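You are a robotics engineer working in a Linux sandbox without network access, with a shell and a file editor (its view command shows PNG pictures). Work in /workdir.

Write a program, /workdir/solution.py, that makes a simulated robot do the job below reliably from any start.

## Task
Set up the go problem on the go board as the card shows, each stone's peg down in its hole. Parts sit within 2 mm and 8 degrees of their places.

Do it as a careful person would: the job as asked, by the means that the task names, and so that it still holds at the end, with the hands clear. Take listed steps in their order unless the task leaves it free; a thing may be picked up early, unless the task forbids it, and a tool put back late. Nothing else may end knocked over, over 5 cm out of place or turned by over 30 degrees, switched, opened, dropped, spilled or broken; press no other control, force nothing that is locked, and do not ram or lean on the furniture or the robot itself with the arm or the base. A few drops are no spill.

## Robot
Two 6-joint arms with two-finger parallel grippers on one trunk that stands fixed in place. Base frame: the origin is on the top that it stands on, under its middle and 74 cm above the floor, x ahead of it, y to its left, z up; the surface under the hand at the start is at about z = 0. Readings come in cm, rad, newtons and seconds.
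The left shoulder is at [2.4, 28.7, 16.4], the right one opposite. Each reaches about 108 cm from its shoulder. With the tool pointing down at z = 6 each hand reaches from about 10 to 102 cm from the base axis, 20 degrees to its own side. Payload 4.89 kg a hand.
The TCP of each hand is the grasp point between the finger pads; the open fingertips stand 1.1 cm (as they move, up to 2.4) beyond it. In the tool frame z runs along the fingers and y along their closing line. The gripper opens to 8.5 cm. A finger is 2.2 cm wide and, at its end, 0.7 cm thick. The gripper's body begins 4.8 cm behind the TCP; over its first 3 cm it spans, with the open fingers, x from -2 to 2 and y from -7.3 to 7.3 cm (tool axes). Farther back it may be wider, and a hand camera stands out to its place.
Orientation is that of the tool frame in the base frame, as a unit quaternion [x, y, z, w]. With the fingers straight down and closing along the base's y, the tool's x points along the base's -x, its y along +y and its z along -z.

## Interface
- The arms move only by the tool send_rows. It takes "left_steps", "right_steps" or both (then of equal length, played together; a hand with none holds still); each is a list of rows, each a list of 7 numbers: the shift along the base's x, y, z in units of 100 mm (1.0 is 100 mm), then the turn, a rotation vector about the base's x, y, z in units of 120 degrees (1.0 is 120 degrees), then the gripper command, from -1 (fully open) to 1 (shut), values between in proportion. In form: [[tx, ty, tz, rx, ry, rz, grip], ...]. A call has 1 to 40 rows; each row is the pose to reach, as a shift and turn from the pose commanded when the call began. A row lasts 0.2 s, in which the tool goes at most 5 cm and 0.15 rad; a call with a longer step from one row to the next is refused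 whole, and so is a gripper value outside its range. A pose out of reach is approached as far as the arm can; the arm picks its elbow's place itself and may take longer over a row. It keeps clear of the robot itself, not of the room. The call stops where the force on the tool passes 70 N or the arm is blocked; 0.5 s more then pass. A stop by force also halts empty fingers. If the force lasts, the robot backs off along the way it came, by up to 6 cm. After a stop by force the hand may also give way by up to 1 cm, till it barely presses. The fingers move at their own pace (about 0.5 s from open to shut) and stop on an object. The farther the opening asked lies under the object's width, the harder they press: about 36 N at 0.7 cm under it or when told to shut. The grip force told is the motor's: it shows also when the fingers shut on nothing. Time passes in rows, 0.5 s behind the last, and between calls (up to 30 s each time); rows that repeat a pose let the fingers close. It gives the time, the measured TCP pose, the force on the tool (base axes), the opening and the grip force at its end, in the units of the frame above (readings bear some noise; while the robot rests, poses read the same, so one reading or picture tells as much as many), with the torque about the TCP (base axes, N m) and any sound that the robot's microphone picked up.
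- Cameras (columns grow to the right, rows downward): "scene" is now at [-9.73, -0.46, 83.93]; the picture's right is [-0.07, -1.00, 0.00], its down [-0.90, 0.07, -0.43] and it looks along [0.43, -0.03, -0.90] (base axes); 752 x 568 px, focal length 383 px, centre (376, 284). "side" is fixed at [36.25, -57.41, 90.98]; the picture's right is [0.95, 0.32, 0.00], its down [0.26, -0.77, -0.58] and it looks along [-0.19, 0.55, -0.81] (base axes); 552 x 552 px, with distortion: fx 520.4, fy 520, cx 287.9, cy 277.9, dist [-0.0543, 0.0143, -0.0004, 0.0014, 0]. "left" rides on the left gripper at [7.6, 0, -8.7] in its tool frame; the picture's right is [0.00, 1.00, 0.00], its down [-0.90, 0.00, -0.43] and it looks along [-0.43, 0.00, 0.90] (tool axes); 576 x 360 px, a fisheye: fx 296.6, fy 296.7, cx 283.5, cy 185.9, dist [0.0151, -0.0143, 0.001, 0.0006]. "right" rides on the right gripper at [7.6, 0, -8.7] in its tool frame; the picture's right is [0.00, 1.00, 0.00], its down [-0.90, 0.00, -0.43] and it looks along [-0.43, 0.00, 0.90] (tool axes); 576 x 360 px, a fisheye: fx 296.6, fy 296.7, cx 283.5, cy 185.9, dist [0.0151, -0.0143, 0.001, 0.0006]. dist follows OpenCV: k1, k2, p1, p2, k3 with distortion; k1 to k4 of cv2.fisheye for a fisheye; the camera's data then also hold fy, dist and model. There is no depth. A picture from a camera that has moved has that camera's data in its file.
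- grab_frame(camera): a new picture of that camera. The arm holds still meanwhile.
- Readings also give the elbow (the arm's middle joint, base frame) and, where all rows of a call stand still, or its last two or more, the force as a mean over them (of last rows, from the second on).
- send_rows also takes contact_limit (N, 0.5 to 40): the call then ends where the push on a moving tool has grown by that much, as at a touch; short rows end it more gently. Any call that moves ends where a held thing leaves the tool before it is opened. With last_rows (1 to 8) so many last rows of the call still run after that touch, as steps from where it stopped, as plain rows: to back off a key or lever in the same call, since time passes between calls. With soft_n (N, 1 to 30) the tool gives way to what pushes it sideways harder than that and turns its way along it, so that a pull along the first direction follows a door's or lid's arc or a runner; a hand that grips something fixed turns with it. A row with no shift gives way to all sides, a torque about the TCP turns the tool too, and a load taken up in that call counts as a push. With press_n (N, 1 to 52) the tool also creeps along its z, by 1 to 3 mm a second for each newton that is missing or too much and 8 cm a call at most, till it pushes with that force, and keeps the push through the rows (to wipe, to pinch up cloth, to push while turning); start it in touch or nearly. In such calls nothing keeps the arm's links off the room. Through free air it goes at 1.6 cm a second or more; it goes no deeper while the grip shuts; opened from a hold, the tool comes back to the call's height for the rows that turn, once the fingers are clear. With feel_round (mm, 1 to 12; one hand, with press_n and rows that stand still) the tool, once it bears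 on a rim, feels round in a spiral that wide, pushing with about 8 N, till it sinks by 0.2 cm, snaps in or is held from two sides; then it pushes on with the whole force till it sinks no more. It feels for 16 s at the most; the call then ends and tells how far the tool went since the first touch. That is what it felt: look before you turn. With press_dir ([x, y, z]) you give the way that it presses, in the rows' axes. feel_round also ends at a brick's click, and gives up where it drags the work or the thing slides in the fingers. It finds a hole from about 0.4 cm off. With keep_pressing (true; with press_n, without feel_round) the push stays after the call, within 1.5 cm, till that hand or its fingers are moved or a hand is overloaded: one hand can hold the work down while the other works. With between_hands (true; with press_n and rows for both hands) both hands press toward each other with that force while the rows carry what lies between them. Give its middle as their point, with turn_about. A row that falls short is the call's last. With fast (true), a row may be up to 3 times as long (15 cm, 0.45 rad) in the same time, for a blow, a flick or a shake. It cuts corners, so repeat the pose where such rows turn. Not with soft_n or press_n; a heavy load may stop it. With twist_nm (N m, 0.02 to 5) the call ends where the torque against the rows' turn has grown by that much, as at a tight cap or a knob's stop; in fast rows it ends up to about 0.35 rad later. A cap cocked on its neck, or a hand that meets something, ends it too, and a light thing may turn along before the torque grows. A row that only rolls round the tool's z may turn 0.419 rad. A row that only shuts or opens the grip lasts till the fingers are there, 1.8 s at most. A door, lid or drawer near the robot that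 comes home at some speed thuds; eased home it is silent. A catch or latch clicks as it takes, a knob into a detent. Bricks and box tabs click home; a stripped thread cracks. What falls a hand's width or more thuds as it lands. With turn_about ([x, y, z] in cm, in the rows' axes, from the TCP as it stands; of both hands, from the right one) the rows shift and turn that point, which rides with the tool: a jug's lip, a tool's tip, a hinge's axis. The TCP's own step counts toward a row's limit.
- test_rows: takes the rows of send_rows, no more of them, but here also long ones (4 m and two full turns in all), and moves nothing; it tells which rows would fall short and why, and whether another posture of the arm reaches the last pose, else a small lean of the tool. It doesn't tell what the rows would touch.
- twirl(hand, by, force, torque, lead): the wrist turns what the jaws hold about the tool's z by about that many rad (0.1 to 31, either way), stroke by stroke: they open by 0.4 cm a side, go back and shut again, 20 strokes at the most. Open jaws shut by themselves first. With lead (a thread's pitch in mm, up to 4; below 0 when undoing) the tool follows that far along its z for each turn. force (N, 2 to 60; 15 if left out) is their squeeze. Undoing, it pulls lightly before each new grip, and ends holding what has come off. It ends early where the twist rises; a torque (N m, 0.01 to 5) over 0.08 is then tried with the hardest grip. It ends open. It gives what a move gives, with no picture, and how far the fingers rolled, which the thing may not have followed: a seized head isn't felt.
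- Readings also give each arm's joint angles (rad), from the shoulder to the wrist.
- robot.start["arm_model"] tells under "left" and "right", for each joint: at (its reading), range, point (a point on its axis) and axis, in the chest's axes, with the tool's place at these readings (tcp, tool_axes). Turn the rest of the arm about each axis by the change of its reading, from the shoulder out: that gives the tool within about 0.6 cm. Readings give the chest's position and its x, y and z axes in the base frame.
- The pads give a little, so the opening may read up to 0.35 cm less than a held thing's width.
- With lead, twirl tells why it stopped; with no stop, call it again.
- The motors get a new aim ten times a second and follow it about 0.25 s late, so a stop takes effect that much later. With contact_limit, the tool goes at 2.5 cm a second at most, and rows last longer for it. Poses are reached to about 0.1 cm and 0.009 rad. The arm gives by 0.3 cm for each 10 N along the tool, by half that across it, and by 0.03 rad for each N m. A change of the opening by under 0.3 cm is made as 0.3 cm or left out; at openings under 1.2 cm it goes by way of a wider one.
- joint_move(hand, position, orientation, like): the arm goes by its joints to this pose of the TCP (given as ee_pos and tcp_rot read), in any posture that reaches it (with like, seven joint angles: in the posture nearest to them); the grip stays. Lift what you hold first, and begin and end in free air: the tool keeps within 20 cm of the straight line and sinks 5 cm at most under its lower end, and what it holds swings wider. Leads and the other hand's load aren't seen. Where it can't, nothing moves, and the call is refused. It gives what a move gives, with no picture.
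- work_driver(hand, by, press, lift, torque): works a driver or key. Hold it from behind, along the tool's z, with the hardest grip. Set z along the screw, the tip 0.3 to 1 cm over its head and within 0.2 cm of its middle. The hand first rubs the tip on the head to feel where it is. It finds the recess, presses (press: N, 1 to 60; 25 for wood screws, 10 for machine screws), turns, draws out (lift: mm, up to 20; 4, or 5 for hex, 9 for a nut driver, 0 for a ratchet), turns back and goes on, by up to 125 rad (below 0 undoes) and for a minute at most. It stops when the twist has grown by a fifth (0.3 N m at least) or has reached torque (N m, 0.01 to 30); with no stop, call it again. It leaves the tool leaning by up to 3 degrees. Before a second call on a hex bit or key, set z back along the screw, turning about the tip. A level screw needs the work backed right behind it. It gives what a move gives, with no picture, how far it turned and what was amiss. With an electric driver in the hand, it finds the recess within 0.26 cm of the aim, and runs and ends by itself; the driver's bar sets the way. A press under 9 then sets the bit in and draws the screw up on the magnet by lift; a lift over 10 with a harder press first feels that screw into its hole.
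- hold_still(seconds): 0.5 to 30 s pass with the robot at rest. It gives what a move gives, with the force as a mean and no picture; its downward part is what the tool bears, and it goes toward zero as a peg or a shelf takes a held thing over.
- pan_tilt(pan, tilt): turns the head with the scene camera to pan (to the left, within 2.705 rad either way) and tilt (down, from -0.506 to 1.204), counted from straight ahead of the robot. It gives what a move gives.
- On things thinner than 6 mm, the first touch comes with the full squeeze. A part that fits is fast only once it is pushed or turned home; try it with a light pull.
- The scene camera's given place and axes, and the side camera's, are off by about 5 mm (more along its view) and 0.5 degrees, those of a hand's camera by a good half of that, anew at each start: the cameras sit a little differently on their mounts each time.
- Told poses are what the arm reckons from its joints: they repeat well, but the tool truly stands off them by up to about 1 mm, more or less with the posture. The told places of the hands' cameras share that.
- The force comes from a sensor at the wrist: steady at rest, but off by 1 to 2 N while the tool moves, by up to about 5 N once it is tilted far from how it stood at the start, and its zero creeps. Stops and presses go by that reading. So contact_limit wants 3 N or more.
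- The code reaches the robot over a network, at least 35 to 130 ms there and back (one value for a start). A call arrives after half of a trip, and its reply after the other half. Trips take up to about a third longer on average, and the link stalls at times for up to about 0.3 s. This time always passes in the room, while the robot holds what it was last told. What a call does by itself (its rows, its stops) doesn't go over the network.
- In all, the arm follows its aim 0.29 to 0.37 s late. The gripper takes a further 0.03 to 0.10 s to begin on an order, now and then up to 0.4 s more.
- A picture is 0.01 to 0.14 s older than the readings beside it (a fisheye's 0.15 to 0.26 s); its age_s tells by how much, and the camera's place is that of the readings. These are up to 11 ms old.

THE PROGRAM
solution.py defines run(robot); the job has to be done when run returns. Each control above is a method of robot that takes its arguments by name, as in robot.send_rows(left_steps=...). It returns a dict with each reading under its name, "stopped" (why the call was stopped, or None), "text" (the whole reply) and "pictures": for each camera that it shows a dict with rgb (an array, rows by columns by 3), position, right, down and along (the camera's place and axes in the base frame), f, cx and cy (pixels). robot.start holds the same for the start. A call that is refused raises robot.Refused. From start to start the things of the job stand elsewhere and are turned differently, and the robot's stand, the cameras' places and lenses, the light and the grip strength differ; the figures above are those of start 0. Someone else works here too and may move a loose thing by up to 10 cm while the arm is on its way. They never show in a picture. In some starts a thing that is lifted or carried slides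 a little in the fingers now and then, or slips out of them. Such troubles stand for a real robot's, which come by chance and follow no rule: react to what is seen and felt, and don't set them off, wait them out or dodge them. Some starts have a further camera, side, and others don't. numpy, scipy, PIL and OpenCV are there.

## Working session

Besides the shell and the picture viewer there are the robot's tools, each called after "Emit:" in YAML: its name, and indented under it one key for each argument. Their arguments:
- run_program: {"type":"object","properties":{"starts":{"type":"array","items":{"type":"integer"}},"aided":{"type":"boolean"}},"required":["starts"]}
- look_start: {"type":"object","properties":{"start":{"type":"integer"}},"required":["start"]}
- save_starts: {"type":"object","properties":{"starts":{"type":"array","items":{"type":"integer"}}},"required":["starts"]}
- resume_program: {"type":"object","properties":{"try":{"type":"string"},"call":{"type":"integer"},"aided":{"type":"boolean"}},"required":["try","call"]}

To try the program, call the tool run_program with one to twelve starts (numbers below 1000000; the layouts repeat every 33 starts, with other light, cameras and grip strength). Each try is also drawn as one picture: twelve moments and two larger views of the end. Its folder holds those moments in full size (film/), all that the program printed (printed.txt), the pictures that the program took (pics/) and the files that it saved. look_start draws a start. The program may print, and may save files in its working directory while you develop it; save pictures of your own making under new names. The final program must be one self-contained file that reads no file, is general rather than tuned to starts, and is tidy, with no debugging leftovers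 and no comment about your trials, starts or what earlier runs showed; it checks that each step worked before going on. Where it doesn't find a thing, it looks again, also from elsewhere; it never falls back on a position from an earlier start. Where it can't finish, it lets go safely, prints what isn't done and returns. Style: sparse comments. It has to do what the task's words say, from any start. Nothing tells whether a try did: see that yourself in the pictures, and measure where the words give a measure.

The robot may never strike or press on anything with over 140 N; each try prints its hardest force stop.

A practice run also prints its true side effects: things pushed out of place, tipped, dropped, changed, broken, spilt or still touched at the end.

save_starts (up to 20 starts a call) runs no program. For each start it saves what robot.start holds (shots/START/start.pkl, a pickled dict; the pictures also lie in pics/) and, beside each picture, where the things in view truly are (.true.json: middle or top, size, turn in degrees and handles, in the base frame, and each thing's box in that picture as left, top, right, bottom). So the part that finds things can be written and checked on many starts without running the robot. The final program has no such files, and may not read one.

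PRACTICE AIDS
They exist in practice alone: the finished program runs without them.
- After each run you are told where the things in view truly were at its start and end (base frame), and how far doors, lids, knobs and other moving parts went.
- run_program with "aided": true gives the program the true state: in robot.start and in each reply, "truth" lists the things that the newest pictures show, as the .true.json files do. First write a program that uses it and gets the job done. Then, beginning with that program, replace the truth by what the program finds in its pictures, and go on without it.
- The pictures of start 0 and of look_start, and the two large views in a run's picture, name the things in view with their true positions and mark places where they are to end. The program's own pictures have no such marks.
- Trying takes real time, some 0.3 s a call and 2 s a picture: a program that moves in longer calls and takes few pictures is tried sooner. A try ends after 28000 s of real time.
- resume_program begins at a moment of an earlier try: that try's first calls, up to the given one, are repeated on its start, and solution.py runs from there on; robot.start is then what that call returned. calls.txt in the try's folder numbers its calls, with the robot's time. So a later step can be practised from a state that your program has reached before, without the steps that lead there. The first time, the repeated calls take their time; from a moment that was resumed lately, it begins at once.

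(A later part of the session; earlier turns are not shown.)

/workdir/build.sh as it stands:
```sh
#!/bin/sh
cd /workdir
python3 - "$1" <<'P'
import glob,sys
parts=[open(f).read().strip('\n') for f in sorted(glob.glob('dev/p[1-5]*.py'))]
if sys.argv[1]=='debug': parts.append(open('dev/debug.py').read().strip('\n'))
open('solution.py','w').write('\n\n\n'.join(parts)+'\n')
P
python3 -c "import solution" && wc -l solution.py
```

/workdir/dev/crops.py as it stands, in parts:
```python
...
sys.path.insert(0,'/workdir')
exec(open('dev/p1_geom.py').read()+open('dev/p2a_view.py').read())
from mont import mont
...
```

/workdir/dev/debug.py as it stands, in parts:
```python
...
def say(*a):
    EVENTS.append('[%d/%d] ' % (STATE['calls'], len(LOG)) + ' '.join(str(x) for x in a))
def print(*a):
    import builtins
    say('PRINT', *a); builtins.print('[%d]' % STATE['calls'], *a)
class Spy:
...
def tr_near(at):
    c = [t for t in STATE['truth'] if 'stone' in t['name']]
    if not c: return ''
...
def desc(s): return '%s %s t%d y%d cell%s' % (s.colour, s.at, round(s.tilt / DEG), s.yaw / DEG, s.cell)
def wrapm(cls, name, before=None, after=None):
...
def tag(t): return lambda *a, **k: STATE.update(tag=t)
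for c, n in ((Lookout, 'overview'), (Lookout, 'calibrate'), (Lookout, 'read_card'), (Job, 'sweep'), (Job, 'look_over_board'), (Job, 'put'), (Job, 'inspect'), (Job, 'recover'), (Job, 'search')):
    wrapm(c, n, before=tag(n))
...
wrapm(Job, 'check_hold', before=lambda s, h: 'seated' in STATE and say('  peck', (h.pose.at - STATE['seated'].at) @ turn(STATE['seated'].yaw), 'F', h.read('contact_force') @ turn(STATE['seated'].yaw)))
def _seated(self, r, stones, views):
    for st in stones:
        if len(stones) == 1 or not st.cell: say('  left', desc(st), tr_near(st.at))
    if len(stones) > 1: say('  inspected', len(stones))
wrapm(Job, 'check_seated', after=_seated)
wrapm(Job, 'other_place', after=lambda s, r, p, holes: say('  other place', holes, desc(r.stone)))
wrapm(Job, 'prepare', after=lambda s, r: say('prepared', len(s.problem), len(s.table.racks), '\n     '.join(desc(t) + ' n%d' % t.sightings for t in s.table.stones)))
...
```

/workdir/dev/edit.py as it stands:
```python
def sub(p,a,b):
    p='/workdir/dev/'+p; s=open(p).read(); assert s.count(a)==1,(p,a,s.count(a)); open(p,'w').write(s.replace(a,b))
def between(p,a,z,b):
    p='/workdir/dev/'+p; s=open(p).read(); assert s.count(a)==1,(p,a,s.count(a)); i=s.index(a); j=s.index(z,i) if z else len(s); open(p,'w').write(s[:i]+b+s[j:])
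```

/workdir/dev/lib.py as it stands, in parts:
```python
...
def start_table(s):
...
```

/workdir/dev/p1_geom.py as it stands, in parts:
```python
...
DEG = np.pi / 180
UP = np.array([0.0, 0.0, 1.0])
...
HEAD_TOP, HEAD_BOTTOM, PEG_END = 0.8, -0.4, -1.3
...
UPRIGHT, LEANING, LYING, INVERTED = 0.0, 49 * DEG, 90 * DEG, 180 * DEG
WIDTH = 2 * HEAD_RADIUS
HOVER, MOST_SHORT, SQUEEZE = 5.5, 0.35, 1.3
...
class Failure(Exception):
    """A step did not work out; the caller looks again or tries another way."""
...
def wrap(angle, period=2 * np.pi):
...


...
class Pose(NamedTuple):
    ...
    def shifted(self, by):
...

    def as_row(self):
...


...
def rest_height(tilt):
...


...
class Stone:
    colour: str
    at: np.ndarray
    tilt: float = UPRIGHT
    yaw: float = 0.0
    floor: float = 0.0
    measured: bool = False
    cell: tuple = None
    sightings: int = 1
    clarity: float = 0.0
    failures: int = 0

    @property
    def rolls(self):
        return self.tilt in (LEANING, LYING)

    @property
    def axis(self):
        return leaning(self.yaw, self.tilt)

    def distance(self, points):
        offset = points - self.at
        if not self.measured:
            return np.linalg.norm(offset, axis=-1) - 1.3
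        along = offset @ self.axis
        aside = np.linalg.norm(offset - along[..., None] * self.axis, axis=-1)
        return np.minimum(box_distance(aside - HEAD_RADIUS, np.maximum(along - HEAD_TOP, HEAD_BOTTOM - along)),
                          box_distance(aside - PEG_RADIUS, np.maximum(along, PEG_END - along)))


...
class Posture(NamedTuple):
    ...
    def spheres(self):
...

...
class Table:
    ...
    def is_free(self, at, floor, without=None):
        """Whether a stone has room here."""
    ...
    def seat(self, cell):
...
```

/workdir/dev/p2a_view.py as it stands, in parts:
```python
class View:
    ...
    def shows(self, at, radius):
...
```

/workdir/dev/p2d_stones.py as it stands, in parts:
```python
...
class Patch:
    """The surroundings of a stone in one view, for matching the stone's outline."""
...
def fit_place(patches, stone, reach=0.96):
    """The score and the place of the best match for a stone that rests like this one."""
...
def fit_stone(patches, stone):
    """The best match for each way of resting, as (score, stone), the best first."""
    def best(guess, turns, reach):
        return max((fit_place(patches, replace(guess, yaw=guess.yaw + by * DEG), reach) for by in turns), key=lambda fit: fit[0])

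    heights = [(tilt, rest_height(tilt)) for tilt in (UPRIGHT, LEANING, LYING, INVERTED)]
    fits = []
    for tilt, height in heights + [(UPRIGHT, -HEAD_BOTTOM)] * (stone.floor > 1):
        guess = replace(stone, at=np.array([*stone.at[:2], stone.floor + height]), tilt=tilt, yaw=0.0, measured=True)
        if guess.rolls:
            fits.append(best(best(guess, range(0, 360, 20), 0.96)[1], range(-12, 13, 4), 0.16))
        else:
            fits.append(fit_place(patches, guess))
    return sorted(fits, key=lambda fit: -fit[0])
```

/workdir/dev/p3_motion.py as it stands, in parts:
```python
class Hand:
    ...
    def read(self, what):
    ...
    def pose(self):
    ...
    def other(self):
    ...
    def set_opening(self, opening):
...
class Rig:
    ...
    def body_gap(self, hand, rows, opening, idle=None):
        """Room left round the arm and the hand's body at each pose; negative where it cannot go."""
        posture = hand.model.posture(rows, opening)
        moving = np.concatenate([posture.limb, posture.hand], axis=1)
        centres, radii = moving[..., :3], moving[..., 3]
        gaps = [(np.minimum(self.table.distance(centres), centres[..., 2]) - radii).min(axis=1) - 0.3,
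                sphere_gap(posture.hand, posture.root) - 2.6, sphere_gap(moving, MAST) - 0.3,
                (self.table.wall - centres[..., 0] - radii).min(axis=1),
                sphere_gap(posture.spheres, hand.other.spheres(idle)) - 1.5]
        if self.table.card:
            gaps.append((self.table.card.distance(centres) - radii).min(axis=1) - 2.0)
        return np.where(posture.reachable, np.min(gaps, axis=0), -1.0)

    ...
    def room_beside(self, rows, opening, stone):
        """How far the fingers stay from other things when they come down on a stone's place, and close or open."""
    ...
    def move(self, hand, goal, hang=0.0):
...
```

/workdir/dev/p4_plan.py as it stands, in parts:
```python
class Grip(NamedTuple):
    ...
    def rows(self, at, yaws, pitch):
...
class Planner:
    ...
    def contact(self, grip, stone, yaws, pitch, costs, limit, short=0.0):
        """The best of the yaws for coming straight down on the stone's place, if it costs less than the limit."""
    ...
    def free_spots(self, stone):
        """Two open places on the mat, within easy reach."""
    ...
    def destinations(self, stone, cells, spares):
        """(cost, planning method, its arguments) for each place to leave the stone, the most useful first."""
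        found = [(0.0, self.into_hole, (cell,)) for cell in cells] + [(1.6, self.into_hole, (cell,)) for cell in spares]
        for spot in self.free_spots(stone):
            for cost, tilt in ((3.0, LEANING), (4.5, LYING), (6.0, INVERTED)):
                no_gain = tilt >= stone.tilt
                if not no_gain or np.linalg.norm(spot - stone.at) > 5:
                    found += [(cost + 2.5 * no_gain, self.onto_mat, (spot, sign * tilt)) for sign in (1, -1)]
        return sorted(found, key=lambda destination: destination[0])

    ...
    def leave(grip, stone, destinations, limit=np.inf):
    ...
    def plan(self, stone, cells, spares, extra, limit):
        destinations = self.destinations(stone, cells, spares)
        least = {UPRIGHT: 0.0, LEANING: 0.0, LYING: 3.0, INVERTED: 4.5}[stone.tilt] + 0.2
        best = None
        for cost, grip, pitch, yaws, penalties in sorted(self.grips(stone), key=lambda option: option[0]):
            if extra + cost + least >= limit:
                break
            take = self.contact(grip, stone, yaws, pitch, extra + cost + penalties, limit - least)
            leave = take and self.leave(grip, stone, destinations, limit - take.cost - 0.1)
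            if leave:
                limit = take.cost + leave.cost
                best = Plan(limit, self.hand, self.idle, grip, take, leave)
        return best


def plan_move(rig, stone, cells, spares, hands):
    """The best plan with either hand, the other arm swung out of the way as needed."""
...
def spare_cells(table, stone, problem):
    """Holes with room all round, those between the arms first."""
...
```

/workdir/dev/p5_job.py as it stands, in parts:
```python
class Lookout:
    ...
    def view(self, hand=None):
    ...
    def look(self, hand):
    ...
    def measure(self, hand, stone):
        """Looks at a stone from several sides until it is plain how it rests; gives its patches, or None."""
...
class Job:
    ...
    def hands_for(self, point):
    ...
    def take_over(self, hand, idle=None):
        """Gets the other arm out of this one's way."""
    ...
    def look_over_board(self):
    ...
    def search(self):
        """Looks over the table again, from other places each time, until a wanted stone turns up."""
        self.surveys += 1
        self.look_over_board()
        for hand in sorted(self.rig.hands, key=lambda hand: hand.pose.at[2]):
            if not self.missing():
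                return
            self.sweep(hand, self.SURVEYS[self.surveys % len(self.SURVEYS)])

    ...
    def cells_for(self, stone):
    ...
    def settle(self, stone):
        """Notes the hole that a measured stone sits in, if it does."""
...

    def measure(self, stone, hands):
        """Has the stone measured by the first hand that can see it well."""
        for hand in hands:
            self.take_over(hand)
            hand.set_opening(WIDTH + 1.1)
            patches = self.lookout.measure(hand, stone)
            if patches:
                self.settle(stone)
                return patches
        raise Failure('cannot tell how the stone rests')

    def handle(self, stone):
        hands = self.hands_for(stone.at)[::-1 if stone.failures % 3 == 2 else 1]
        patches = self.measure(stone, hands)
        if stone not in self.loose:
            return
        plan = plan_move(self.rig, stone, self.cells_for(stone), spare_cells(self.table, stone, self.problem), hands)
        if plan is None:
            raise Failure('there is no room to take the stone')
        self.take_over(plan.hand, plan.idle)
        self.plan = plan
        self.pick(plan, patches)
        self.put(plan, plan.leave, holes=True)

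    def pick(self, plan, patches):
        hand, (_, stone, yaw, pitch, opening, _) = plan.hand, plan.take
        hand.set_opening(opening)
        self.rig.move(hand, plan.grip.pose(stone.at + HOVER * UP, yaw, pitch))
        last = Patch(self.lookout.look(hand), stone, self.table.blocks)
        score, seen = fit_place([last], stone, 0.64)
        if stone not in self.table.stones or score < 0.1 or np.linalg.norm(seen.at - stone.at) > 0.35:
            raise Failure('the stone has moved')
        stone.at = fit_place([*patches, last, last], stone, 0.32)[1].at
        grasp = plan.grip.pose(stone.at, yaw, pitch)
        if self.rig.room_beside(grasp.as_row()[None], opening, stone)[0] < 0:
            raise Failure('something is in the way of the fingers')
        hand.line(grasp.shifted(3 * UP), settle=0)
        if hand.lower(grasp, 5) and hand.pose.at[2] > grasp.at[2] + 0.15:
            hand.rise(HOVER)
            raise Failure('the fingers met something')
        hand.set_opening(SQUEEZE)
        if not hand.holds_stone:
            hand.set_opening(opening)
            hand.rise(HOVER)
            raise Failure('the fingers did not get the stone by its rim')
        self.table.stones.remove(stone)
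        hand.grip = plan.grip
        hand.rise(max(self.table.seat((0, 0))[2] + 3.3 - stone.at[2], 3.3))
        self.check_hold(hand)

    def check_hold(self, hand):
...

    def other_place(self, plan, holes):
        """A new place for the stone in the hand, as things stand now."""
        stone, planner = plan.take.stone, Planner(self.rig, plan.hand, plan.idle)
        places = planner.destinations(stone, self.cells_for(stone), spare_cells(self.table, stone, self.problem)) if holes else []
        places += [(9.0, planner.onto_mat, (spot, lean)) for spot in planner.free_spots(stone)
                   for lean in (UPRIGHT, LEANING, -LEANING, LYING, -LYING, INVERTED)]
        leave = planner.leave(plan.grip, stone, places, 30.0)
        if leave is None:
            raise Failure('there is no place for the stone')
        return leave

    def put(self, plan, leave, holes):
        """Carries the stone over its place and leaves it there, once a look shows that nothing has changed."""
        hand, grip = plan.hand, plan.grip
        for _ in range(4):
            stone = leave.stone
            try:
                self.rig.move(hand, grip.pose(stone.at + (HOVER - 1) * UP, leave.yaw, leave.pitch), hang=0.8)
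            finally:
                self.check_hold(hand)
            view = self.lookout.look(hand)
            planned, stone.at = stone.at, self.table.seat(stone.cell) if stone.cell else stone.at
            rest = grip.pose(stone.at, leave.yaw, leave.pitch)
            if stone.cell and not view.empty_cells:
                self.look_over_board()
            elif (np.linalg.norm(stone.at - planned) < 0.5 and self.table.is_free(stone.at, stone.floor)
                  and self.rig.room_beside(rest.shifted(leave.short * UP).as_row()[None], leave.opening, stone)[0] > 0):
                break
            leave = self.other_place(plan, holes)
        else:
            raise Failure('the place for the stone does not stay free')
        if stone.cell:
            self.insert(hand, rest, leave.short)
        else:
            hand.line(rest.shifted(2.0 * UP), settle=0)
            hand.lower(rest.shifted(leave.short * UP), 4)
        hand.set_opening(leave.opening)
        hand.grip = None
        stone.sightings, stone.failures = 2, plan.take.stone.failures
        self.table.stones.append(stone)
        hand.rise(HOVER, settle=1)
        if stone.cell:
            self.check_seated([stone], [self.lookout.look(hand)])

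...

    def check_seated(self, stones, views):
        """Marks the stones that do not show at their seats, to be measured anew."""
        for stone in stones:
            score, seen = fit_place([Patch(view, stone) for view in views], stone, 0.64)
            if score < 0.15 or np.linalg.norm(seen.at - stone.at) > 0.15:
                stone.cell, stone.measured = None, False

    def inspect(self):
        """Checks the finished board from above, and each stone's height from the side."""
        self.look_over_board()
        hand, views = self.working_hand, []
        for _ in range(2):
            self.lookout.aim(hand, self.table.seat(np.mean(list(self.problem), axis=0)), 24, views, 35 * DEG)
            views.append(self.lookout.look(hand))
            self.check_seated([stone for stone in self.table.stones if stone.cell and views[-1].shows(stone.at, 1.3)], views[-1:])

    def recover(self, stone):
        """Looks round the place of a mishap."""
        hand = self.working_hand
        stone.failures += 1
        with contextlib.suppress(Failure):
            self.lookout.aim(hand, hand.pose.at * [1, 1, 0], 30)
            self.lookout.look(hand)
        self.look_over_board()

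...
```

```bash
cd /workdir; python3 - <<'E'
exec(open('/workdir/dev/edit.py').read())
sub('p2d_stones.py','''    heights = [(tilt, rest_height(tilt)) for tilt in (UPRIGHT, LEANING, LYING, INVERTED)]
    fits = []
    for tilt, height in heights + [(UPRIGHT, -HEAD_BOTTOM)] * (stone.floor > 1):''','''    heights = [(tilt, rest_height(tilt)) for tilt in (UPRIGHT, LEANING, LYING, INVERTED)]
    if stone.floor:
        heights.append((UPRIGHT, -HEAD_BOTTOM))
    fits = []
    for tilt, height in heights:''')
sub('p3_motion.py','hand.other.spheres(idle)) - 1.5]','hand.other.spheres(idle)) - 3.3]')
sub('p1_geom.py','''    failures: int = 0
''','''    failures: int = 0
    tried: tuple = ()
''')
# planner: rough grasp and memory of tried grasps
sub('p4_plan.py','''        found = [(0.0, self.into_hole, (cell,))''','''        if not stone.measured:
            return [(0.0, self.onto_mat, (spot, stone.tilt)) for spot in self.free_spots(stone)]
        found = [(0.0, self.into_hole, (cell,))''')
sub('p4_plan.py','''            take = self.contact(grip, stone, yaws, pitch, extra + cost + penalties, limit - least)''','''            repeats = sum(np.abs(wrap(yaws - yaw)) < 25 * DEG for name, yaw in stone.tried if name == self.hand.name)
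            take = self.contact(grip, stone, yaws, pitch, extra + cost + penalties + repeats, limit - least)''')
sub('p4_plan.py','''        least = {UPRIGHT: 0.0, LEANING: 0.0, LYING: 3.0, INVERTED: 4.5}[stone.tilt] + 0.2''','''        least = 0.2 + stone.measured * {UPRIGHT: 0.0, LEANING: 0.0, LYING: 3.0, INVERTED: 4.5}[stone.tilt]''')
between('p5_job.py','    def measure(self, stone, hands):','        if self.rig.room_beside(grasp','''    def measure(self, stone, hands):
        """Has the stone measured by the first hand that can see it well."""
        stone.measured, stone.cell = False, None
        for hand in hands:
            self.take_over(hand)
            hand.set_opening(WIDTH + 1.1)
            patches = self.lookout.measure(hand, stone)
            if patches:
                self.settle(stone)
                return patches
        return None

    def handle(self, stone):
        hands = self.hands_for(stone.at)[::-1 if stone.failures % 3 == 2 else 1]
        patches = self.measure(stone, hands)
        if stone not in self.loose:
            return
        plan = patches and plan_move(self.rig, stone, self.cells_for(stone), spare_cells(self.table, stone, self.problem), hands)
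        if not plan:
            # A stone is about as wide every way, so the deepest grip takes it to the open mat however it lies.
            stone.measured, stone.tilt, stone.clarity = False, INVERTED, np.inf
            stone.at = np.array([*stone.at[:2], stone.floor + rest_height(INVERTED)])
            plan = plan_move(self.rig, stone, [], [], hands)
        if not plan:
            raise Failure('there is no room to take the stone')
        self.take_over(plan.hand, plan.idle)
        self.plan = plan
        self.pick(plan, patches)
        self.put(plan, plan.leave, holes=stone.measured)

    def pick(self, plan, patches):
        hand, (_, stone, yaw, pitch, opening, _) = plan.hand, plan.take
        stone.tried += ((hand.name, yaw),)
        hand.set_opening(opening)
        self.rig.move(hand, plan.grip.pose(stone.at + HOVER * UP, yaw, pitch))
        last = Patch(self.lookout.look(hand), stone, self.table.blocks)
        score, seen = fit_place([last], stone, 0.64)
        if stone not in self.table.stones or stone.measured and (score < 0.1 or np.linalg.norm(seen.at - stone.at) > 0.35):
            raise Failure('the stone has moved')
        stone.at = fit_place([*patches, last, last], stone, 0.32)[1].at if stone.measured else stone.at
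        grasp = plan.grip.pose(stone.at, yaw, pitch)
''')
sub('p5_job.py','''            planned, stone.at = stone.at, self.table.seat(stone.cell) if stone.cell else stone.at
            rest = grip.pose(stone.at, leave.yaw, leave.pitch)
            if stone.cell and not view.empty_cells:
                self.look_over_board()
            elif (np.linalg.norm(stone.at - planned) < 0.5 and self.table.is_free(stone.at, stone.floor)
                  and self.rig.room_beside(rest.shifted(leave.short * UP).as_row()[None], leave.opening, stone)[0] > 0):
                break
''','''            if stone.cell and not view.empty_cells:
                self.look_over_board()
            planned, stone.at = stone.at, self.table.seat(stone.cell) if stone.cell else stone.at
            rest = grip.pose(stone.at, leave.yaw, leave.pitch)
            if (np.linalg.norm(stone.at - planned) < 0.5 and self.table.is_free(stone.at, stone.floor)
                    and self.rig.room_beside(rest.shifted(leave.short * UP).as_row()[None], leave.opening, stone)[0] > 0):
                break
''')
sub('p5_job.py','''            try:
                self.rig.move(hand, grip.pose(stone.at + (HOVER - 1) * UP, leave.yaw, leave.pitch), hang=0.8)
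            finally:
                self.check_hold(hand)
            view''','''            over = grip.pose(stone.at + (HOVER - 1) * UP, leave.yaw, leave.pitch)
            self.carry(hand, over)
            view''')
sub('p5_job.py','''                self.look_over_board()
            planned''','''                self.look_over_board()
                self.carry(hand, over)
            planned''')
sub('p5_job.py','''    def other_place(self''','''    def carry(self, hand, pose):
        try:
            self.rig.move(hand, pose, hang=0.8)
        finally:
            self.check_hold(hand)

    def other_place(self''')
between('p5_job.py','    def check_seated(self','    def inspect','''    def check_seated(self, stone, view):
        """Marks a stone that does not show at its seat, to be measured anew."""
        patch = Patch(view, stone)
        score, seen = fit_place([patch], stone, 0.64)
        if score < 0.15 or np.linalg.norm(seen.at - stone.at) > 0.013 * patch.range:
            stone.cell, stone.measured = None, False

''')
sub('p5_job.py','self.check_seated([stone], [self.lookout.look(hand)])','self.check_seated(stone, self.lookout.look(hand))')
sub('p5_job.py','''            self.check_seated([stone for stone in self.table.stones if stone.cell and views[-1].shows(stone.at, 1.3)], views[-1:])
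''','''            for stone in self.table.stones:
                if stone.cell and views[-1].shows(stone.at, 1.3):
                    self.check_seated(stone, views[-1])
''')
sub('p5_job.py','''        stone.failures += 1
        with contextlib''','''        stone.failures += 1
        if hand.grip:
            with contextlib.suppress(Failure):
                self.check_hold(hand)
        with contextlib''')
between('debug.py','def _seated(',"wrapm(Job, 'other_place'",'''def _seated(self, r, st, view):
    if STATE['tag'] == 'put' or not st.cell: say('  left', desc(st), tr_near(st.at))
wrapm(Job, 'check_seated', after=_seated)
wrapm(Hand, 'follow', after=lambda h, r, rows, *a, **k: r and 'as much as was asked' not in r and say('  FOLLOW', r[:60], h.name, h.pose.as_row(), rows[-1]))
wrapm(Hand, 'lower', after=lambda h, r, g, lim: r and 'seated' not in STATE and say('  touched', h.pose.at - g.at, h.read('contact_force')))
''')
sub('debug.py',"(Job, 'put'), ","(Job, 'put'), (Job, 'insert'), ")
sub('debug.py',"STATE['tag'] == 'put'","STATE['tag'] == 'insert'")
E
sed -n '/def measure(self, hand, stone)/,/^class Job/p' dev/p5_job.py | head -5; ./build.sh debug
```

```text
    def measure(self, hand, stone):
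        """Looks at a stone from several sides until it is plain how it rests; gives its patches, or None."""
        views = []
        for count in range(1, 6):
            if not self.try_aim(hand, stone.at, 17.5, views, 24 * DEG):
1760 solution.py
```

```bash
cd /workdir; python3 - <<'E'
exec(open('/workdir/dev/edit.py').read())
sub('p5_job.py','stone.measured, stone.cell = False, None\n        for hand','stone.measured, stone.cell, stone.clarity = False, None, 0.0\n        for hand')
sub('p5_job.py','''            stone.measured, stone.tilt, stone.clarity = False, INVERTED, np.inf
''','''            stone.measured, stone.tilt, stone.clarity, stone.failures = False, INVERTED, np.inf, stone.failures + 1
''')
sub('debug.py',"builtins.print('[%d]' % STATE['calls'], *a)","builtins.print('[%d]' % STATE['calls'], *[str(x)[-400:] for x in a])")
E
cat > dev/dbg9.py <<'E'
exec(open('/workdir/dev/lib.py').read())
d,T=start_table(0)
class R: start=d
rig=Rig(R,T)
for s in T.stones: s.measured=True; s.at[2]=1.3
s=T.stones[0]; s.measured=False; s.tilt=INVERTED; s.at=np.array([*s.at[:2],.8])
t=time.time(); p=plan_move(rig,s,[],[],rig.hands); print(time.time()-t,p.cost,p.hand.name,p.grip,p.take[2:],p.leave)
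E
python3 dev/dbg9.py; ./build.sh debug
```

```text
0.5517361164093018 0.012060526607114246 left Grip(offset=array([0.  , 0.  , 1.99]), lean=np.float64(-3.141592653589793)) (np.float64(-0.1308996938995748), np.float64(0.0), 3.2, 0.0) Contact(cost=np.float64(0.009276984074855638), stone=Stone(colour='black', at=array([46. , 42. ,  0.8]), tilt=3.141592653589793, yaw=0.0, floor=0.0, measured=False, cell=None, sightings=1, clarity=0.0, failures=0, tried=()), yaw=np.float64(0.6544984694978736), pitch=np.float64(0.0), opening=3.2, short=0.0)
1760 solution.py
```

Emit:
run_program:
  starts: [42,15,49,19,54,22,23,59,28,29,64,32]
  aided: true

```text
start 42: the program ran to its end; ended at 568 s after 410 calls; force stops 0; side effects: none; picture: runs/016_start42/film.png
truly, at the start (base frame, cm): go board middle [35.1, -5.0, 1.4], turned -90.0 degrees; black go stone middle [19.7, 14.1, 1.1], turned -92.0 degrees; black go stone middle [16.9, 30.7, 1.1], turned -110.0 degrees; black go stone middle [16.2, 8.7, 1.1], turned 9.0 degrees; black go stone middle [30.6, 25.8, 0.8], turned -106.0 degrees; black go stone middle [32.5, 29.6, 1.1], turned 150.0 degrees; white go stone middle [14.2, 1.3, 1.1], turned 149.0 degrees; white go stone middle [14.0, -13.9, 1.1], turned 173.0 degrees; white go stone middle [14.7, -33.8, 1.1], turned -56.0 degrees; white go stone middle [15.9, -27.7, 1.1], turned 32.0 degrees; white go stone middle [33.8, -25.1, 1.1], turned 30.0 degrees; go problem card middle [60.6, -6.7, 13.3], turned -90.0 degrees; stone rack middle [25.5, -31.0, 1.2], turned -90.0 degrees
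truly, at the end (base frame, cm): go board middle [35.1, -5.0, 1.4], turned -90.0 degrees; black go stone middle [26.7, 0.6, 3.0], turned -60.0 degrees; black go stone middle [29.5, -2.2, 3.0], turned -88.0 degrees; black go stone middle [32.2, 3.4, 3.0], turned 37.0 degrees; black go stone middle [26.7, -5.0, 3.0], turned -114.0 degrees; black go stone middle [26.6, 3.4, 3.0], turned 128.0 degrees; white go stone middle [37.8, 3.4, 3.0], turned 157.0 degrees; white go stone middle [26.7, -10.6, 3.0], turned 157.0 degrees; white go stone middle [29.5, -5.1, 3.0], turned 5.0 degrees; white go stone middle [32.2, -2.2, 3.0], turned 70.0 degrees; white go stone middle [32.3, 0.6, 3.0], turned 22.0 degrees
[287] Trying again: there is no way for the right hand.
[305] Trying again: there is no way for the right hand.
[333] Trying again: the fingers met something.
[410] All 10 stones are in their holes.
[410] calls 410 pics 94 real 1622 cpu 62

start 15: the program ran to its end; ended at 613 s after 475 calls; force stops 0; side effects: none; picture: runs/016_start15/film.png
truly, at the start (base frame, cm): go board middle [33.4, 4.5, 1.4], turned -89.0 degrees; black go stone middle [37.6, 22.7, 1.1], turned -123.0 degrees; black go stone middle [33.8, 29.1, 1.1], turned 71.0 degrees; black go stone middle [36.8, 33.0, 1.1], turned 14.0 degrees; black go stone middle [25.7, 21.2, 1.0], turned 10.0 degrees; black go stone middle [13.0, 20.0, 1.1], turned -121.0 degrees; white go stone middle [30.3, -10.4, 0.8], turned 6.0 degrees; white go stone middle [18.2, -14.0, 1.1], turned 45.0 degrees; white go stone middle [14.4, -25.4, 1.1], turned -143.0 degrees; white go stone middle [15.1, -5.8, 1.1], turned 114.0 degrees; white go stone middle [36.2, -14.9, 1.1], turned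 -173.0 degrees; go problem card middle [59.3, 2.5, 13.3], turned -90.0 degrees; stone rack middle [24.1, 34.9, 1.2], turned -77.0 degrees; stone rack middle [26.6, -24.8, 1.2], turned -93.0 degrees
truly, at the end (base frame, cm): go board middle [33.4, 4.5, 1.4], turned -89.0 degrees; black go stone middle [24.9, 10.0, 3.0], turned 177.0 degrees; black go stone middle [24.8, 12.7, 3.0], turned 35.0 degrees; black go stone middle [30.4, 12.9, 3.0], turned -24.0 degrees; black go stone middle [27.8, 7.2, 3.0], turned -48.0 degrees; black go stone middle [25.0, 4.3, 3.0], turned -165.0 degrees; white go stone middle [27.8, 4.4, 3.0], turned -146.0 degrees; white go stone middle [25.1, -1.2, 3.0], turned 52.0 degrees; white go stone middle [30.4, 10.1, 3.0], turned -144.0 degrees; white go stone middle [30.6, 7.3, 3.0], turned 104.0 degrees; white go stone middle [36.0, 13.0, 3.0], turned -150.0 degrees
[160] Trying again: the peg does not find the hole.
[266] Trying again: the stone is no longer there.
[475] All 10 stones are in their holes.
[475] calls 475 pics 101 real 1887 cpu 76

start 49: the program ran to its end; ended at 543 s after 399 calls; force stops 0; side effects: none; picture: runs/016_start49/film.png
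truly, at the start (base frame, cm): go board middle [32.9, 5.9, 1.4], turned -94.0 degrees; black go stone middle [21.1, 42.9, 1.1], turned 21.0 degrees; black go stone middle [32.1, 28.7, 1.0], turned 92.0 degrees; black go stone middle [32.5, 34.5, 1.1], turned -76.0 degrees; black go stone middle [16.8, 29.9, 1.1], turned -140.0 degrees; black go stone middle [18.4, 37.2, 1.1], turned 41.0 degrees; white go stone middle [21.4, -33.2, 1.1], turned -63.0 degrees; white go stone middle [18.6, -27.2, 1.1], turned 49.0 degrees; white go stone middle [35.9, -15.9, 1.1], turned -29.0 degrees; white go stone middle [14.0, -7.2, 1.1], turned 96.0 degrees; white go stone middle [19.8, -12.7, 1.1], turned -43.0 degrees; go problem card middle [59.5, 0.8, 13.3], turned -90.0 degrees
truly, at the end (base frame, cm): go board middle [32.9, 5.9, 1.4], turned -94.0 degrees; black go stone middle [27.5, 9.1, 3.0], turned -175.0 degrees; black go stone middle [25.1, 14.9, 3.0], turned -97.0 degrees; black go stone middle [30.7, 14.5, 3.0], turned -91.0 degrees; black go stone middle [24.9, 12.1, 3.0], turned -31.0 degrees; black go stone middle [24.5, 6.5, 3.0], turned 56.0 degrees; white go stone middle [24.1, 0.9, 3.0], turned 50.0 degrees; white go stone middle [30.4, 11.7, 3.0], turned 118.0 degrees; white go stone middle [36.3, 14.1, 3.0], turned 2.0 degrees; white go stone middle [30.3, 8.9, 3.0], turned 89.0 degrees; white go stone middle [27.3, 6.3, 3.0], turned -87.0 degrees
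[115] Trying again: the stone is no longer there.
[226] Trying again: the stone is no longer there.
[355] Trying again: the arm fell short.
[399] All 10 stones are in their holes.
[399] calls 399 pics 95 real 1573 cpu 63

start 19: the program ran to its end; ended at 1116 s after 864 calls; force stops 0; side effects: none; picture: runs/016_start19/film.png
truly, at the start (base frame, cm): go board middle [26.2, 3.5, 1.4], turned -89.0 degrees; black go stone middle [38.0, 23.5, 1.1], turned 164.0 degrees; black go stone middle [18.5, 39.2, 1.1], turned -83.0 degrees; black go stone middle [14.9, 31.7, 1.1], turned -97.0 degrees; black go stone middle [37.0, 32.4, 1.1], turned 142.0 degrees; black go stone middle [32.6, 22.5, 1.1], turned -149.0 degrees; white go stone middle [33.8, -27.8, 1.1], turned 23.0 degrees; white go stone middle [18.7, -14.7, 1.1], turned 85.0 degrees; white go stone middle [23.9, -29.4, 0.8], turned 56.0 degrees; white go stone middle [32.5, -20.3, 1.1], turned 6.0 degrees; white go stone middle [17.1, -24.6, 1.1], turned 93.0 degrees; go problem card middle [55.7, -1.0, 13.3], turned -100.0 degrees; stone rack middle [25.5, -21.0, 1.2], turned -90.0 degrees; stone rack middle [25.5, 31.0, 1.2], turned -90.0 degrees
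truly, at the end (base frame, cm): go board middle [26.2, 3.5, 1.4], turned -89.0 degrees; black go stone middle [23.3, 11.8, 3.0], turned -168.0 degrees; black go stone middle [17.7, 11.6, 3.0], turned -164.0 degrees; black go stone middle [17.8, 3.3, 3.0], turned -4.0 degrees; black go stone middle [20.6, 6.2, 3.0], turned 22.0 degrees; black go stone middle [17.7, 8.9, 3.0], turned -57.0 degrees; white go stone middle [28.8, 11.9, 3.0], turned 61.0 degrees; white go stone middle [20.6, 3.3, 3.0], turned -11.0 degrees; white go stone middle [17.9, -2.3, 3.0], turned -176.0 degrees; white go stone middle [23.3, 9.0, 3.0], turned -32.0 degrees; white go stone middle [23.4, 6.2, 3.0], turned -165.0 degrees
[91] Trying again: the stone is no longer there.
[144] Trying again: the stone slipped out.
[216] Trying again: there is no way for the left hand.
[242] Trying again: the stone slipped out.
[311] Trying again: the stone slipped out.
[356] Trying again: there is no way for the left hand.
[379] Trying again: there is no way for the left hand.
[456] Trying again: the peg does not find the hole.
[732] Trying again: the peg does not find the hole.
[864] All 10 stones are in their holes.
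[864] calls 864 pics 186 real 3843 cpu 141

start 54: the program ran to its end; ended at 714 s after 549 calls; force stops 0; side effects: none; picture: runs/016_start54/film.png
truly, at the start (base frame, cm): go board middle [34.4, 5.8, 1.4], turned -88.0 degrees; black go stone middle [14.8, 26.2, 1.1], turned 121.0 degrees; black go stone middle [34.2, 39.1, 1.1], turned -79.0 degrees; black go stone middle [29.4, 42.5, 1.1], turned 38.0 degrees; black go stone middle [36.5, 25.8, 1.1], turned -107.0 degrees; black go stone middle [15.1, 14.7, 1.1], turned -56.0 degrees; white go stone middle [18.6, -32.5, 1.1], turned -119.0 degrees; white go stone middle [14.5, -3.2, 1.1], turned 134.0 degrees; white go stone middle [35.6, -30.1, 0.8], turned 37.0 degrees; white go stone middle [14.5, -27.6, 1.1], turned 171.0 degrees; white go stone middle [16.7, -11.3, 1.1], turned -140.0 degrees; go problem card middle [60.4, 5.0, 13.3], turned -90.0 degrees; stone rack middle [24.7, 31.1, 1.2], turned -99.0 degrees; stone rack middle [31.8, -22.2, 1.2], turned -108.0 degrees
truly, at the end (base frame, cm): go board middle [34.5, 5.8, 1.4], turned -88.0 degrees; black go stone middle [26.0, 5.5, 3.0], turned -113.0 degrees; black go stone middle [28.8, 8.4, 3.0], turned -145.0 degrees; black go stone middle [25.8, 13.9, 3.0], turned -22.0 degrees; black go stone middle [31.3, 14.1, 3.0], turned -60.0 degrees; black go stone middle [25.8, 11.1, 3.0], turned 17.0 degrees; white go stone middle [31.5, 8.5, 3.0], turned -65.0 degrees; white go stone middle [31.5, 11.3, 3.0], turned 119.0 degrees; white go stone middle [28.9, 5.5, 3.0], turned -166.0 degrees; white go stone middle [26.2, -0.1, 3.0], turned -168.0 degrees; white go stone middle [36.9, 14.3, 3.0], turned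 -138.0 degrees
[241] Trying again: the peg does not find the hole.
[470] Trying again: the peg does not find the hole.
[549] All 10 stones are in their holes.
[549] calls 549 pics 110 real 2231 cpu 87

start 22: the program ran to its end; ended at 610 s after 477 calls; force stops 0; side effects: none; picture: runs/016_start22/film.png
truly, at the start (base frame, cm): go board middle [34.9, -5.7, 1.4], turned -90.0 degrees; black go stone middle [13.3, 3.6, 1.1], turned 58.0 degrees; black go stone middle [30.0, 31.4, 1.1], turned 153.0 degrees; black go stone middle [40.0, 12.3, 1.1], turned -145.0 degrees; black go stone middle [33.0, 25.1, 1.1], turned -180.0 degrees; black go stone middle [7.1, 15.8, 1.0], turned 100.0 degrees; white go stone middle [20.0, -23.4, 1.1], turned 74.0 degrees; white go stone middle [16.2, -16.4, 1.1], turned -23.0 degrees; white go stone middle [28.8, -44.0, 1.1], turned -125.0 degrees; white go stone middle [36.7, -30.9, 1.1], turned -155.0 degrees; white go stone middle [16.5, -33.6, 1.1], turned 5.0 degrees; go problem card middle [60.6, 1.5, 13.3], turned -90.0 degrees; stone rack middle [27.2, -30.3, 1.2], turned -80.0 degrees
truly, at the end (base frame, cm): go board middle [34.9, -5.7, 1.4], turned -90.0 degrees; black go stone middle [29.3, -2.9, 3.0], turned 65.0 degrees; black go stone middle [26.4, 2.6, 3.0], turned 101.0 degrees; black go stone middle [32.0, 2.6, 3.0], turned -146.0 degrees; black go stone middle [26.5, -5.8, 3.0], turned 129.0 degrees; black go stone middle [26.5, -0.2, 3.0], turned 34.0 degrees; white go stone middle [26.5, -11.3, 3.0], turned 80.0 degrees; white go stone middle [32.1, -2.9, 3.0], turned 21.0 degrees; white go stone middle [29.3, -5.8, 3.0], turned 147.0 degrees; white go stone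 middle [37.6, 2.7, 3.0], turned -104.0 degrees; white go stone middle [32.1, -0.2, 3.0], turned -146.0 degrees
[158] Trying again: the stone is no longer there.
[194] Trying again: the stone has moved.
[296] Trying again: the stone is no longer there.
[375] Trying again: the stone is no longer there.
[477] All 10 stones are in their holes.
[477] calls 477 pics 123 real 1810 cpu 69

start 23: the program ran to its end; ended at 485 s after 392 calls; force stops 0; side effects: none; picture: runs/016_start23/film.png
truly, at the start (base frame, cm): go board middle [28.4, 5.0, 1.4], turned -90.0 degrees; black go stone middle [31.9, 34.9, 1.1], turned -83.0 degrees; black go stone middle [30.2, 24.1, 1.1], turned 47.0 degrees; black go stone middle [24.7, 41.5, 1.1], turned 45.0 degrees; black go stone middle [11.5, 13.4, 1.1], turned -57.0 degrees; black go stone middle [9.3, 20.4, 1.1], turned -177.0 degrees; white go stone middle [18.4, -34.1, 1.1], turned -51.0 degrees; white go stone middle [10.6, -1.9, 1.1], turned 78.0 degrees; white go stone middle [12.9, -20.9, 1.1], turned -176.0 degrees; white go stone middle [28.7, -26.8, 2.6], turned -108.0 degrees; white go stone middle [9.4, -9.8, 1.1], turned -101.0 degrees; go problem card middle [55.3, 5.2, 13.3], turned -91.0 degrees; stone rack middle [26.0, -21.9, 1.2], turned -87.0 degrees
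truly, at the end (base frame, cm): go board middle [28.4, 5.0, 1.4], turned -90.0 degrees; black go stone middle [22.7, 7.8, 3.0], turned -144.0 degrees; black go stone middle [20.0, 13.4, 3.0], turned 19.0 degrees; black go stone middle [20.0, 5.0, 3.0], turned 125.0 degrees; black go stone middle [25.6, 13.4, 3.0], turned -103.0 degrees; black go stone middle [20.0, 10.6, 3.0], turned 169.0 degrees; white go stone middle [31.2, 13.4, 3.0], turned 180.0 degrees; white go stone middle [25.5, 7.8, 3.0], turned 79.0 degrees; white go stone middle [25.6, 10.6, 3.0], turned -169.0 degrees; white go stone middle [20.0, -0.6, 3.0], turned -56.0 degrees; white go stone middle [22.8, 5.0, 3.0], turned -146.0 degrees
[79] Trying again: there is no way for the right hand.
[345] Trying again: there is no way for the right hand.
[392] All 10 stones are in their holes.
[392] calls 392 pics 94 real 1446 cpu 60

start 59: the program ran to its end; ended at 468 s after 358 calls; force stops 0; side effects: none; picture: runs/016_start59/film.png
truly, at the start (base frame, cm): go board middle [34.7, -5.8, 1.4], turned -91.0 degrees; black go stone middle [21.8, 33.7, 1.1], turned 174.0 degrees; black go stone middle [38.3, 24.2, 1.1], turned -71.0 degrees; black go stone middle [17.8, 13.4, 1.1], turned -62.0 degrees; black go stone middle [28.3, 31.3, 1.1], turned 57.0 degrees; black go stone middle [34.6, 30.0, 1.1], turned 74.0 degrees; white go stone middle [15.9, -2.6, 1.1], turned -66.0 degrees; white go stone middle [30.6, -26.7, 0.8], turned -82.0 degrees; white go stone middle [34.4, -31.6, 1.1], turned -54.0 degrees; white go stone middle [17.1, -23.0, 1.1], turned -17.0 degrees; white go stone middle [17.8, -32.2, 1.1], turned -45.0 degrees; go problem card middle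 [60.4, -5.0, 13.3], turned -90.0 degrees; stone rack middle [28.9, 22.6, 1.2], turned -85.0 degrees; stone rack middle [24.2, -34.0, 1.2], turned -92.0 degrees
truly, at the end (base frame, cm): go board middle [34.7, -5.8, 1.4], turned -91.0 degrees; black go stone middle [26.4, 2.7, 3.0], turned 135.0 degrees; black go stone middle [26.5, 0.0, 3.0], turned -129.0 degrees; black go stone middle [32.1, 2.6, 3.0], turned -122.0 degrees; black go stone middle [26.3, -5.7, 3.0], turned 153.0 degrees; black go stone middle [29.2, -2.9, 3.0], turned -137.0 degrees; white go stone middle [32.0, -0.1, 3.0], turned -84.0 degrees; white go stone middle [26.3, -11.3, 3.0], turned -33.0 degrees; white go stone middle [37.6, 2.6, 3.0], turned -8.0 degrees; white go stone middle [29.1, -5.8, 3.0], turned -13.0 degrees; white go stone middle [32.0, -3.0, 3.0], turned 60.0 degrees
[358] All 10 stones are in their holes.
[358] calls 358 pics 85 real 1318 cpu 56

start 28: the program ran to its end; ended at 819 s after 593 calls; force stops 0; side effects: none; picture: runs/016_start28/film.png
truly, at the start (base frame, cm): go board middle [33.7, 6.3, 1.4], turned -85.0 degrees; black go stone middle [15.5, 32.9, 0.8], turned -77.0 degrees; black go stone middle [15.6, 16.6, 1.1], turned 158.0 degrees; black go stone middle [37.4, 30.0, 1.1], turned -73.0 degrees; black go stone middle [16.9, 36.0, 1.1], turned 33.0 degrees; black go stone middle [13.7, 20.5, 1.1], turned -13.0 degrees; white go stone middle [20.4, -32.5, 1.1], turned -95.0 degrees; white go stone middle [28.9, -32.6, 1.1], turned -29.0 degrees; white go stone middle [14.6, 3.0, 1.1], turned 136.0 degrees; white go stone middle [36.4, -24.2, 1.1], turned 94.0 degrees; white go stone middle [32.6, -27.3, 1.1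], turned 169.0 degrees; go problem card middle [60.4, 5.0, 13.3], turned -90.0 degrees; stone rack middle [29.0, 31.9, 1.2], turned -94.0 degrees
truly, at the end (base frame, cm): go board middle [33.7, 6.3, 1.4], turned -85.0 degrees; black go stone middle [24.9, 11.2, 3.0], turned -54.0 degrees; black go stone middle [30.3, 14.4, 3.0], turned -80.0 degrees; black go stone middle [24.6, 14.0, 3.0], turned -81.0 degrees; black go stone middle [25.3, 5.6, 3.0], turned -96.0 degrees; black go stone middle [27.9, 8.6, 3.0], turned 1.0 degrees; white go stone middle [28.1, 5.8, 3.0], turned -63.0 degrees; white go stone middle [30.7, 8.9, 3.0], turned -45.0 degrees; white go stone middle [25.8, 0.1, 3.0], turned -6.0 degrees; white go stone middle [35.8, 14.8, 3.0], turned 153.0 degrees; white go stone middle [30.5, 11.6, 3.0], turned -169.0 degrees
[130] Trying again: the fingers met something.
[150] Trying again: the fingers did not get the stone by its rim.
[301] Trying again: the fingers met something.
[380] Trying again: the fingers met something.
[402] Trying again: the fingers met something.
[506] Trying again: the peg does not find the hole.
[593] All 10 stones are in their holes.
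[593] calls 593 pics 127 real 2467 cpu 105

start 29: the program ran to its end; ended at 426 s after 325 calls; force stops 0; side effects: none; picture: runs/016_start29/film.png
truly, at the start (base frame, cm): go board middle [26.5, -4.8, 1.4], turned -94.0 degrees; black go stone middle [32.6, 23.6, 1.1], turned 12.0 degrees; black go stone middle [14.6, 23.2, 1.1], turned -124.0 degrees; black go stone middle [29.6, 29.2, 1.1], turned 55.0 degrees; black go stone middle [25.9, 30.4, 1.1], turned -33.0 degrees; black go stone middle [27.0, 34.8, 1.1], turned -28.0 degrees; white go stone middle [26.5, -44.8, 1.1], turned 126.0 degrees; white go stone middle [19.9, -39.8, 1.1], turned 27.0 degrees; white go stone middle [32.8, -31.1, 1.1], turned -26.0 degrees; white go stone middle [17.9, -27.8, 1.1], turned -70.0 degrees; white go stone middle [18.0, -32.7, 1.1], turned -59.0 degrees
truly, at the end (base frame, cm): go board middle [26.5, -4.8, 1.4], turned -94.0 degrees; black go stone middle [18.6, 1.4, 3.0], turned 50.0 degrees; black go stone middle [18.1, -4.2, 3.0], turned -119.0 degrees; black go stone middle [21.1, -1.6, 3.0], turned 5.0 degrees; black go stone middle [24.3, 3.8, 3.0], turned -62.0 degrees; black go stone middle [18.8, 4.3, 3.0], turned -5.0 degrees; white go stone middle [29.9, 3.4, 3.0], turned -154.0 degrees; white go stone middle [17.7, -9.8, 3.0], turned 87.0 degrees; white go stone middle [24.1, 1.1, 3.0], turned 101.0 degrees; white go stone middle [23.9, -1.7, 3.0], turned 177.0 degrees; white go stone middle [20.9, -4.3, 3.0], turned -4.0 degrees
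[160] Trying again: the stone is no longer there.
[325] All 10 stones are in their holes.
[325] calls 325 pics 77 real 1205 cpu 49

start 64: the program ran to its end; ended at 504 s after 408 calls; force stops 0; side effects: none; picture: runs/016_start64/film.png
truly, at the start (base frame, cm): go board middle [34.0, 5.6, 1.4], turned -91.0 degrees; black go stone middle [15.8, 17.1, 1.1], turned 61.0 degrees; black go stone middle [23.9, 41.2, 1.1], turned 5.0 degrees; black go stone middle [27.7, 22.1, 1.0], turned -16.0 degrees; black go stone middle [35.7, 28.4, 1.1], turned 83.0 degrees; black go stone middle [33.9, 39.4, 1.1], turned -168.0 degrees; white go stone middle [17.5, -29.6, 1.1], turned 87.0 degrees; white go stone middle [35.1, -12.5, 1.1], turned -7.0 degrees; white go stone middle [36.9, -17.9, 1.1], turned -63.0 degrees; white go stone middle [23.4, -30.5, 1.1], turned 113.0 degrees; white go stone middle [29.6, -27.7, 1.1], turned 88.0 degrees; go problem card middle [59.6, 11.6, 13.3], turned -90.0 degrees; stone rack middle [25.5, 31.0, 1.2], turned -90.0 degrees; stone rack middle [26.3, -19.0, 1.2], turned -91.0 degrees
truly, at the end (base frame, cm): go board middle [34.0, 5.6, 1.4], turned -91.0 degrees; black go stone middle [25.6, 11.3, 3.0], turned 92.0 degrees; black go stone middle [25.6, 5.7, 3.0], turned 65.0 degrees; black go stone middle [28.5, 8.5, 3.0], turned 168.0 degrees; black go stone middle [25.7, 14.1, 3.0], turned 52.0 degrees; black go stone middle [31.3, 14.0, 3.0], turned 126.0 degrees; white go stone middle [31.2, 11.3, 3.0], turned 108.0 degrees; white go stone middle [31.3, 8.5, 3.0], turned 14.0 degrees; white go stone middle [36.9, 13.9, 3.0], turned -33.0 degrees; white go stone middle [28.4, 5.6,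 3.0], turned 122.0 degrees; white go stone middle [25.6, 0.1, 3.0], turned 162.0 degrees
[112] Trying again: the stone is no longer there.
[278] Trying again: there is no way for the right hand.
[345] Trying again: there is no way for the right hand.
[391] Trying again: the stone is no longer there.
[408] All 10 stones are in their holes.
[408] calls 408 pics 102 real 1423 cpu 75

start 32: the program ran to its end; ended at 548 s after 398 calls; force stops 0; side effects: none; picture: runs/016_start32/film.png
truly, at the start (base frame, cm): go board middle [23.4, 4.1, 1.4], turned 174.0 degrees; black go stone middle [37.1, 35.6, 1.1], turned 75.0 degrees; black go stone middle [15.7, 33.1, 1.1], turned 145.0 degrees; black go stone middle [33.2, 31.0, 1.1], turned -175.0 degrees; black go stone middle [32.2, 37.6, 1.1], turned 85.0 degrees; black go stone middle [38.2, 25.3, 1.1], turned 14.0 degrees; white go stone middle [17.6, -27.7, 1.1], turned 134.0 degrees; white go stone middle [37.8, -23.2, 1.1], turned -33.0 degrees; white go stone middle [13.7, -16.2, 1.1], turned 5.0 degrees; white go stone middle [33.6, -19.5, 1.1], turned -67.0 degrees; white go stone middle [18.2, -32.2, 1.1], turned 52.0 degrees; go problem card middle [56.8, 11.3, 13.3], turned -90.0 degrees; stone rack middle [24.6, 31.2, 1.2], turned -94.0 degrees
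truly, at the end (base frame, cm): go board middle [23.4, 4.1, 1.4], turned 174.0 degrees; black go stone middle [29.9, 11.8, 3.0], turned 83.0 degrees; black go stone middle [24.3, 12.5, 3.0], turned 93.0 degrees; black go stone middle [26.9, 9.3, 3.0], turned 138.0 degrees; black go stone middle [32.7, 11.5, 3.0], turned -30.0 degrees; black go stone middle [32.1, 6.0, 3.0], turned -21.0 degrees; white go stone middle [24.1, 9.6, 3.0], turned -82.0 degrees; white go stone middle [29.3, 6.3, 3.0], turned 5.0 degrees; white go stone middle [26.5, 6.5, 3.0], turned 12.0 degrees; white go stone middle [31.4, 0.4, 3.0], turned -59.0 degrees; white go stone middle [18.8, 13.0, 3.0], turned -98.0 degrees
[91] Trying again: the stone is no longer there.
[398] All 10 stones are in their holes.
[398] calls 398 pics 94 real 1588 cpu 62
```

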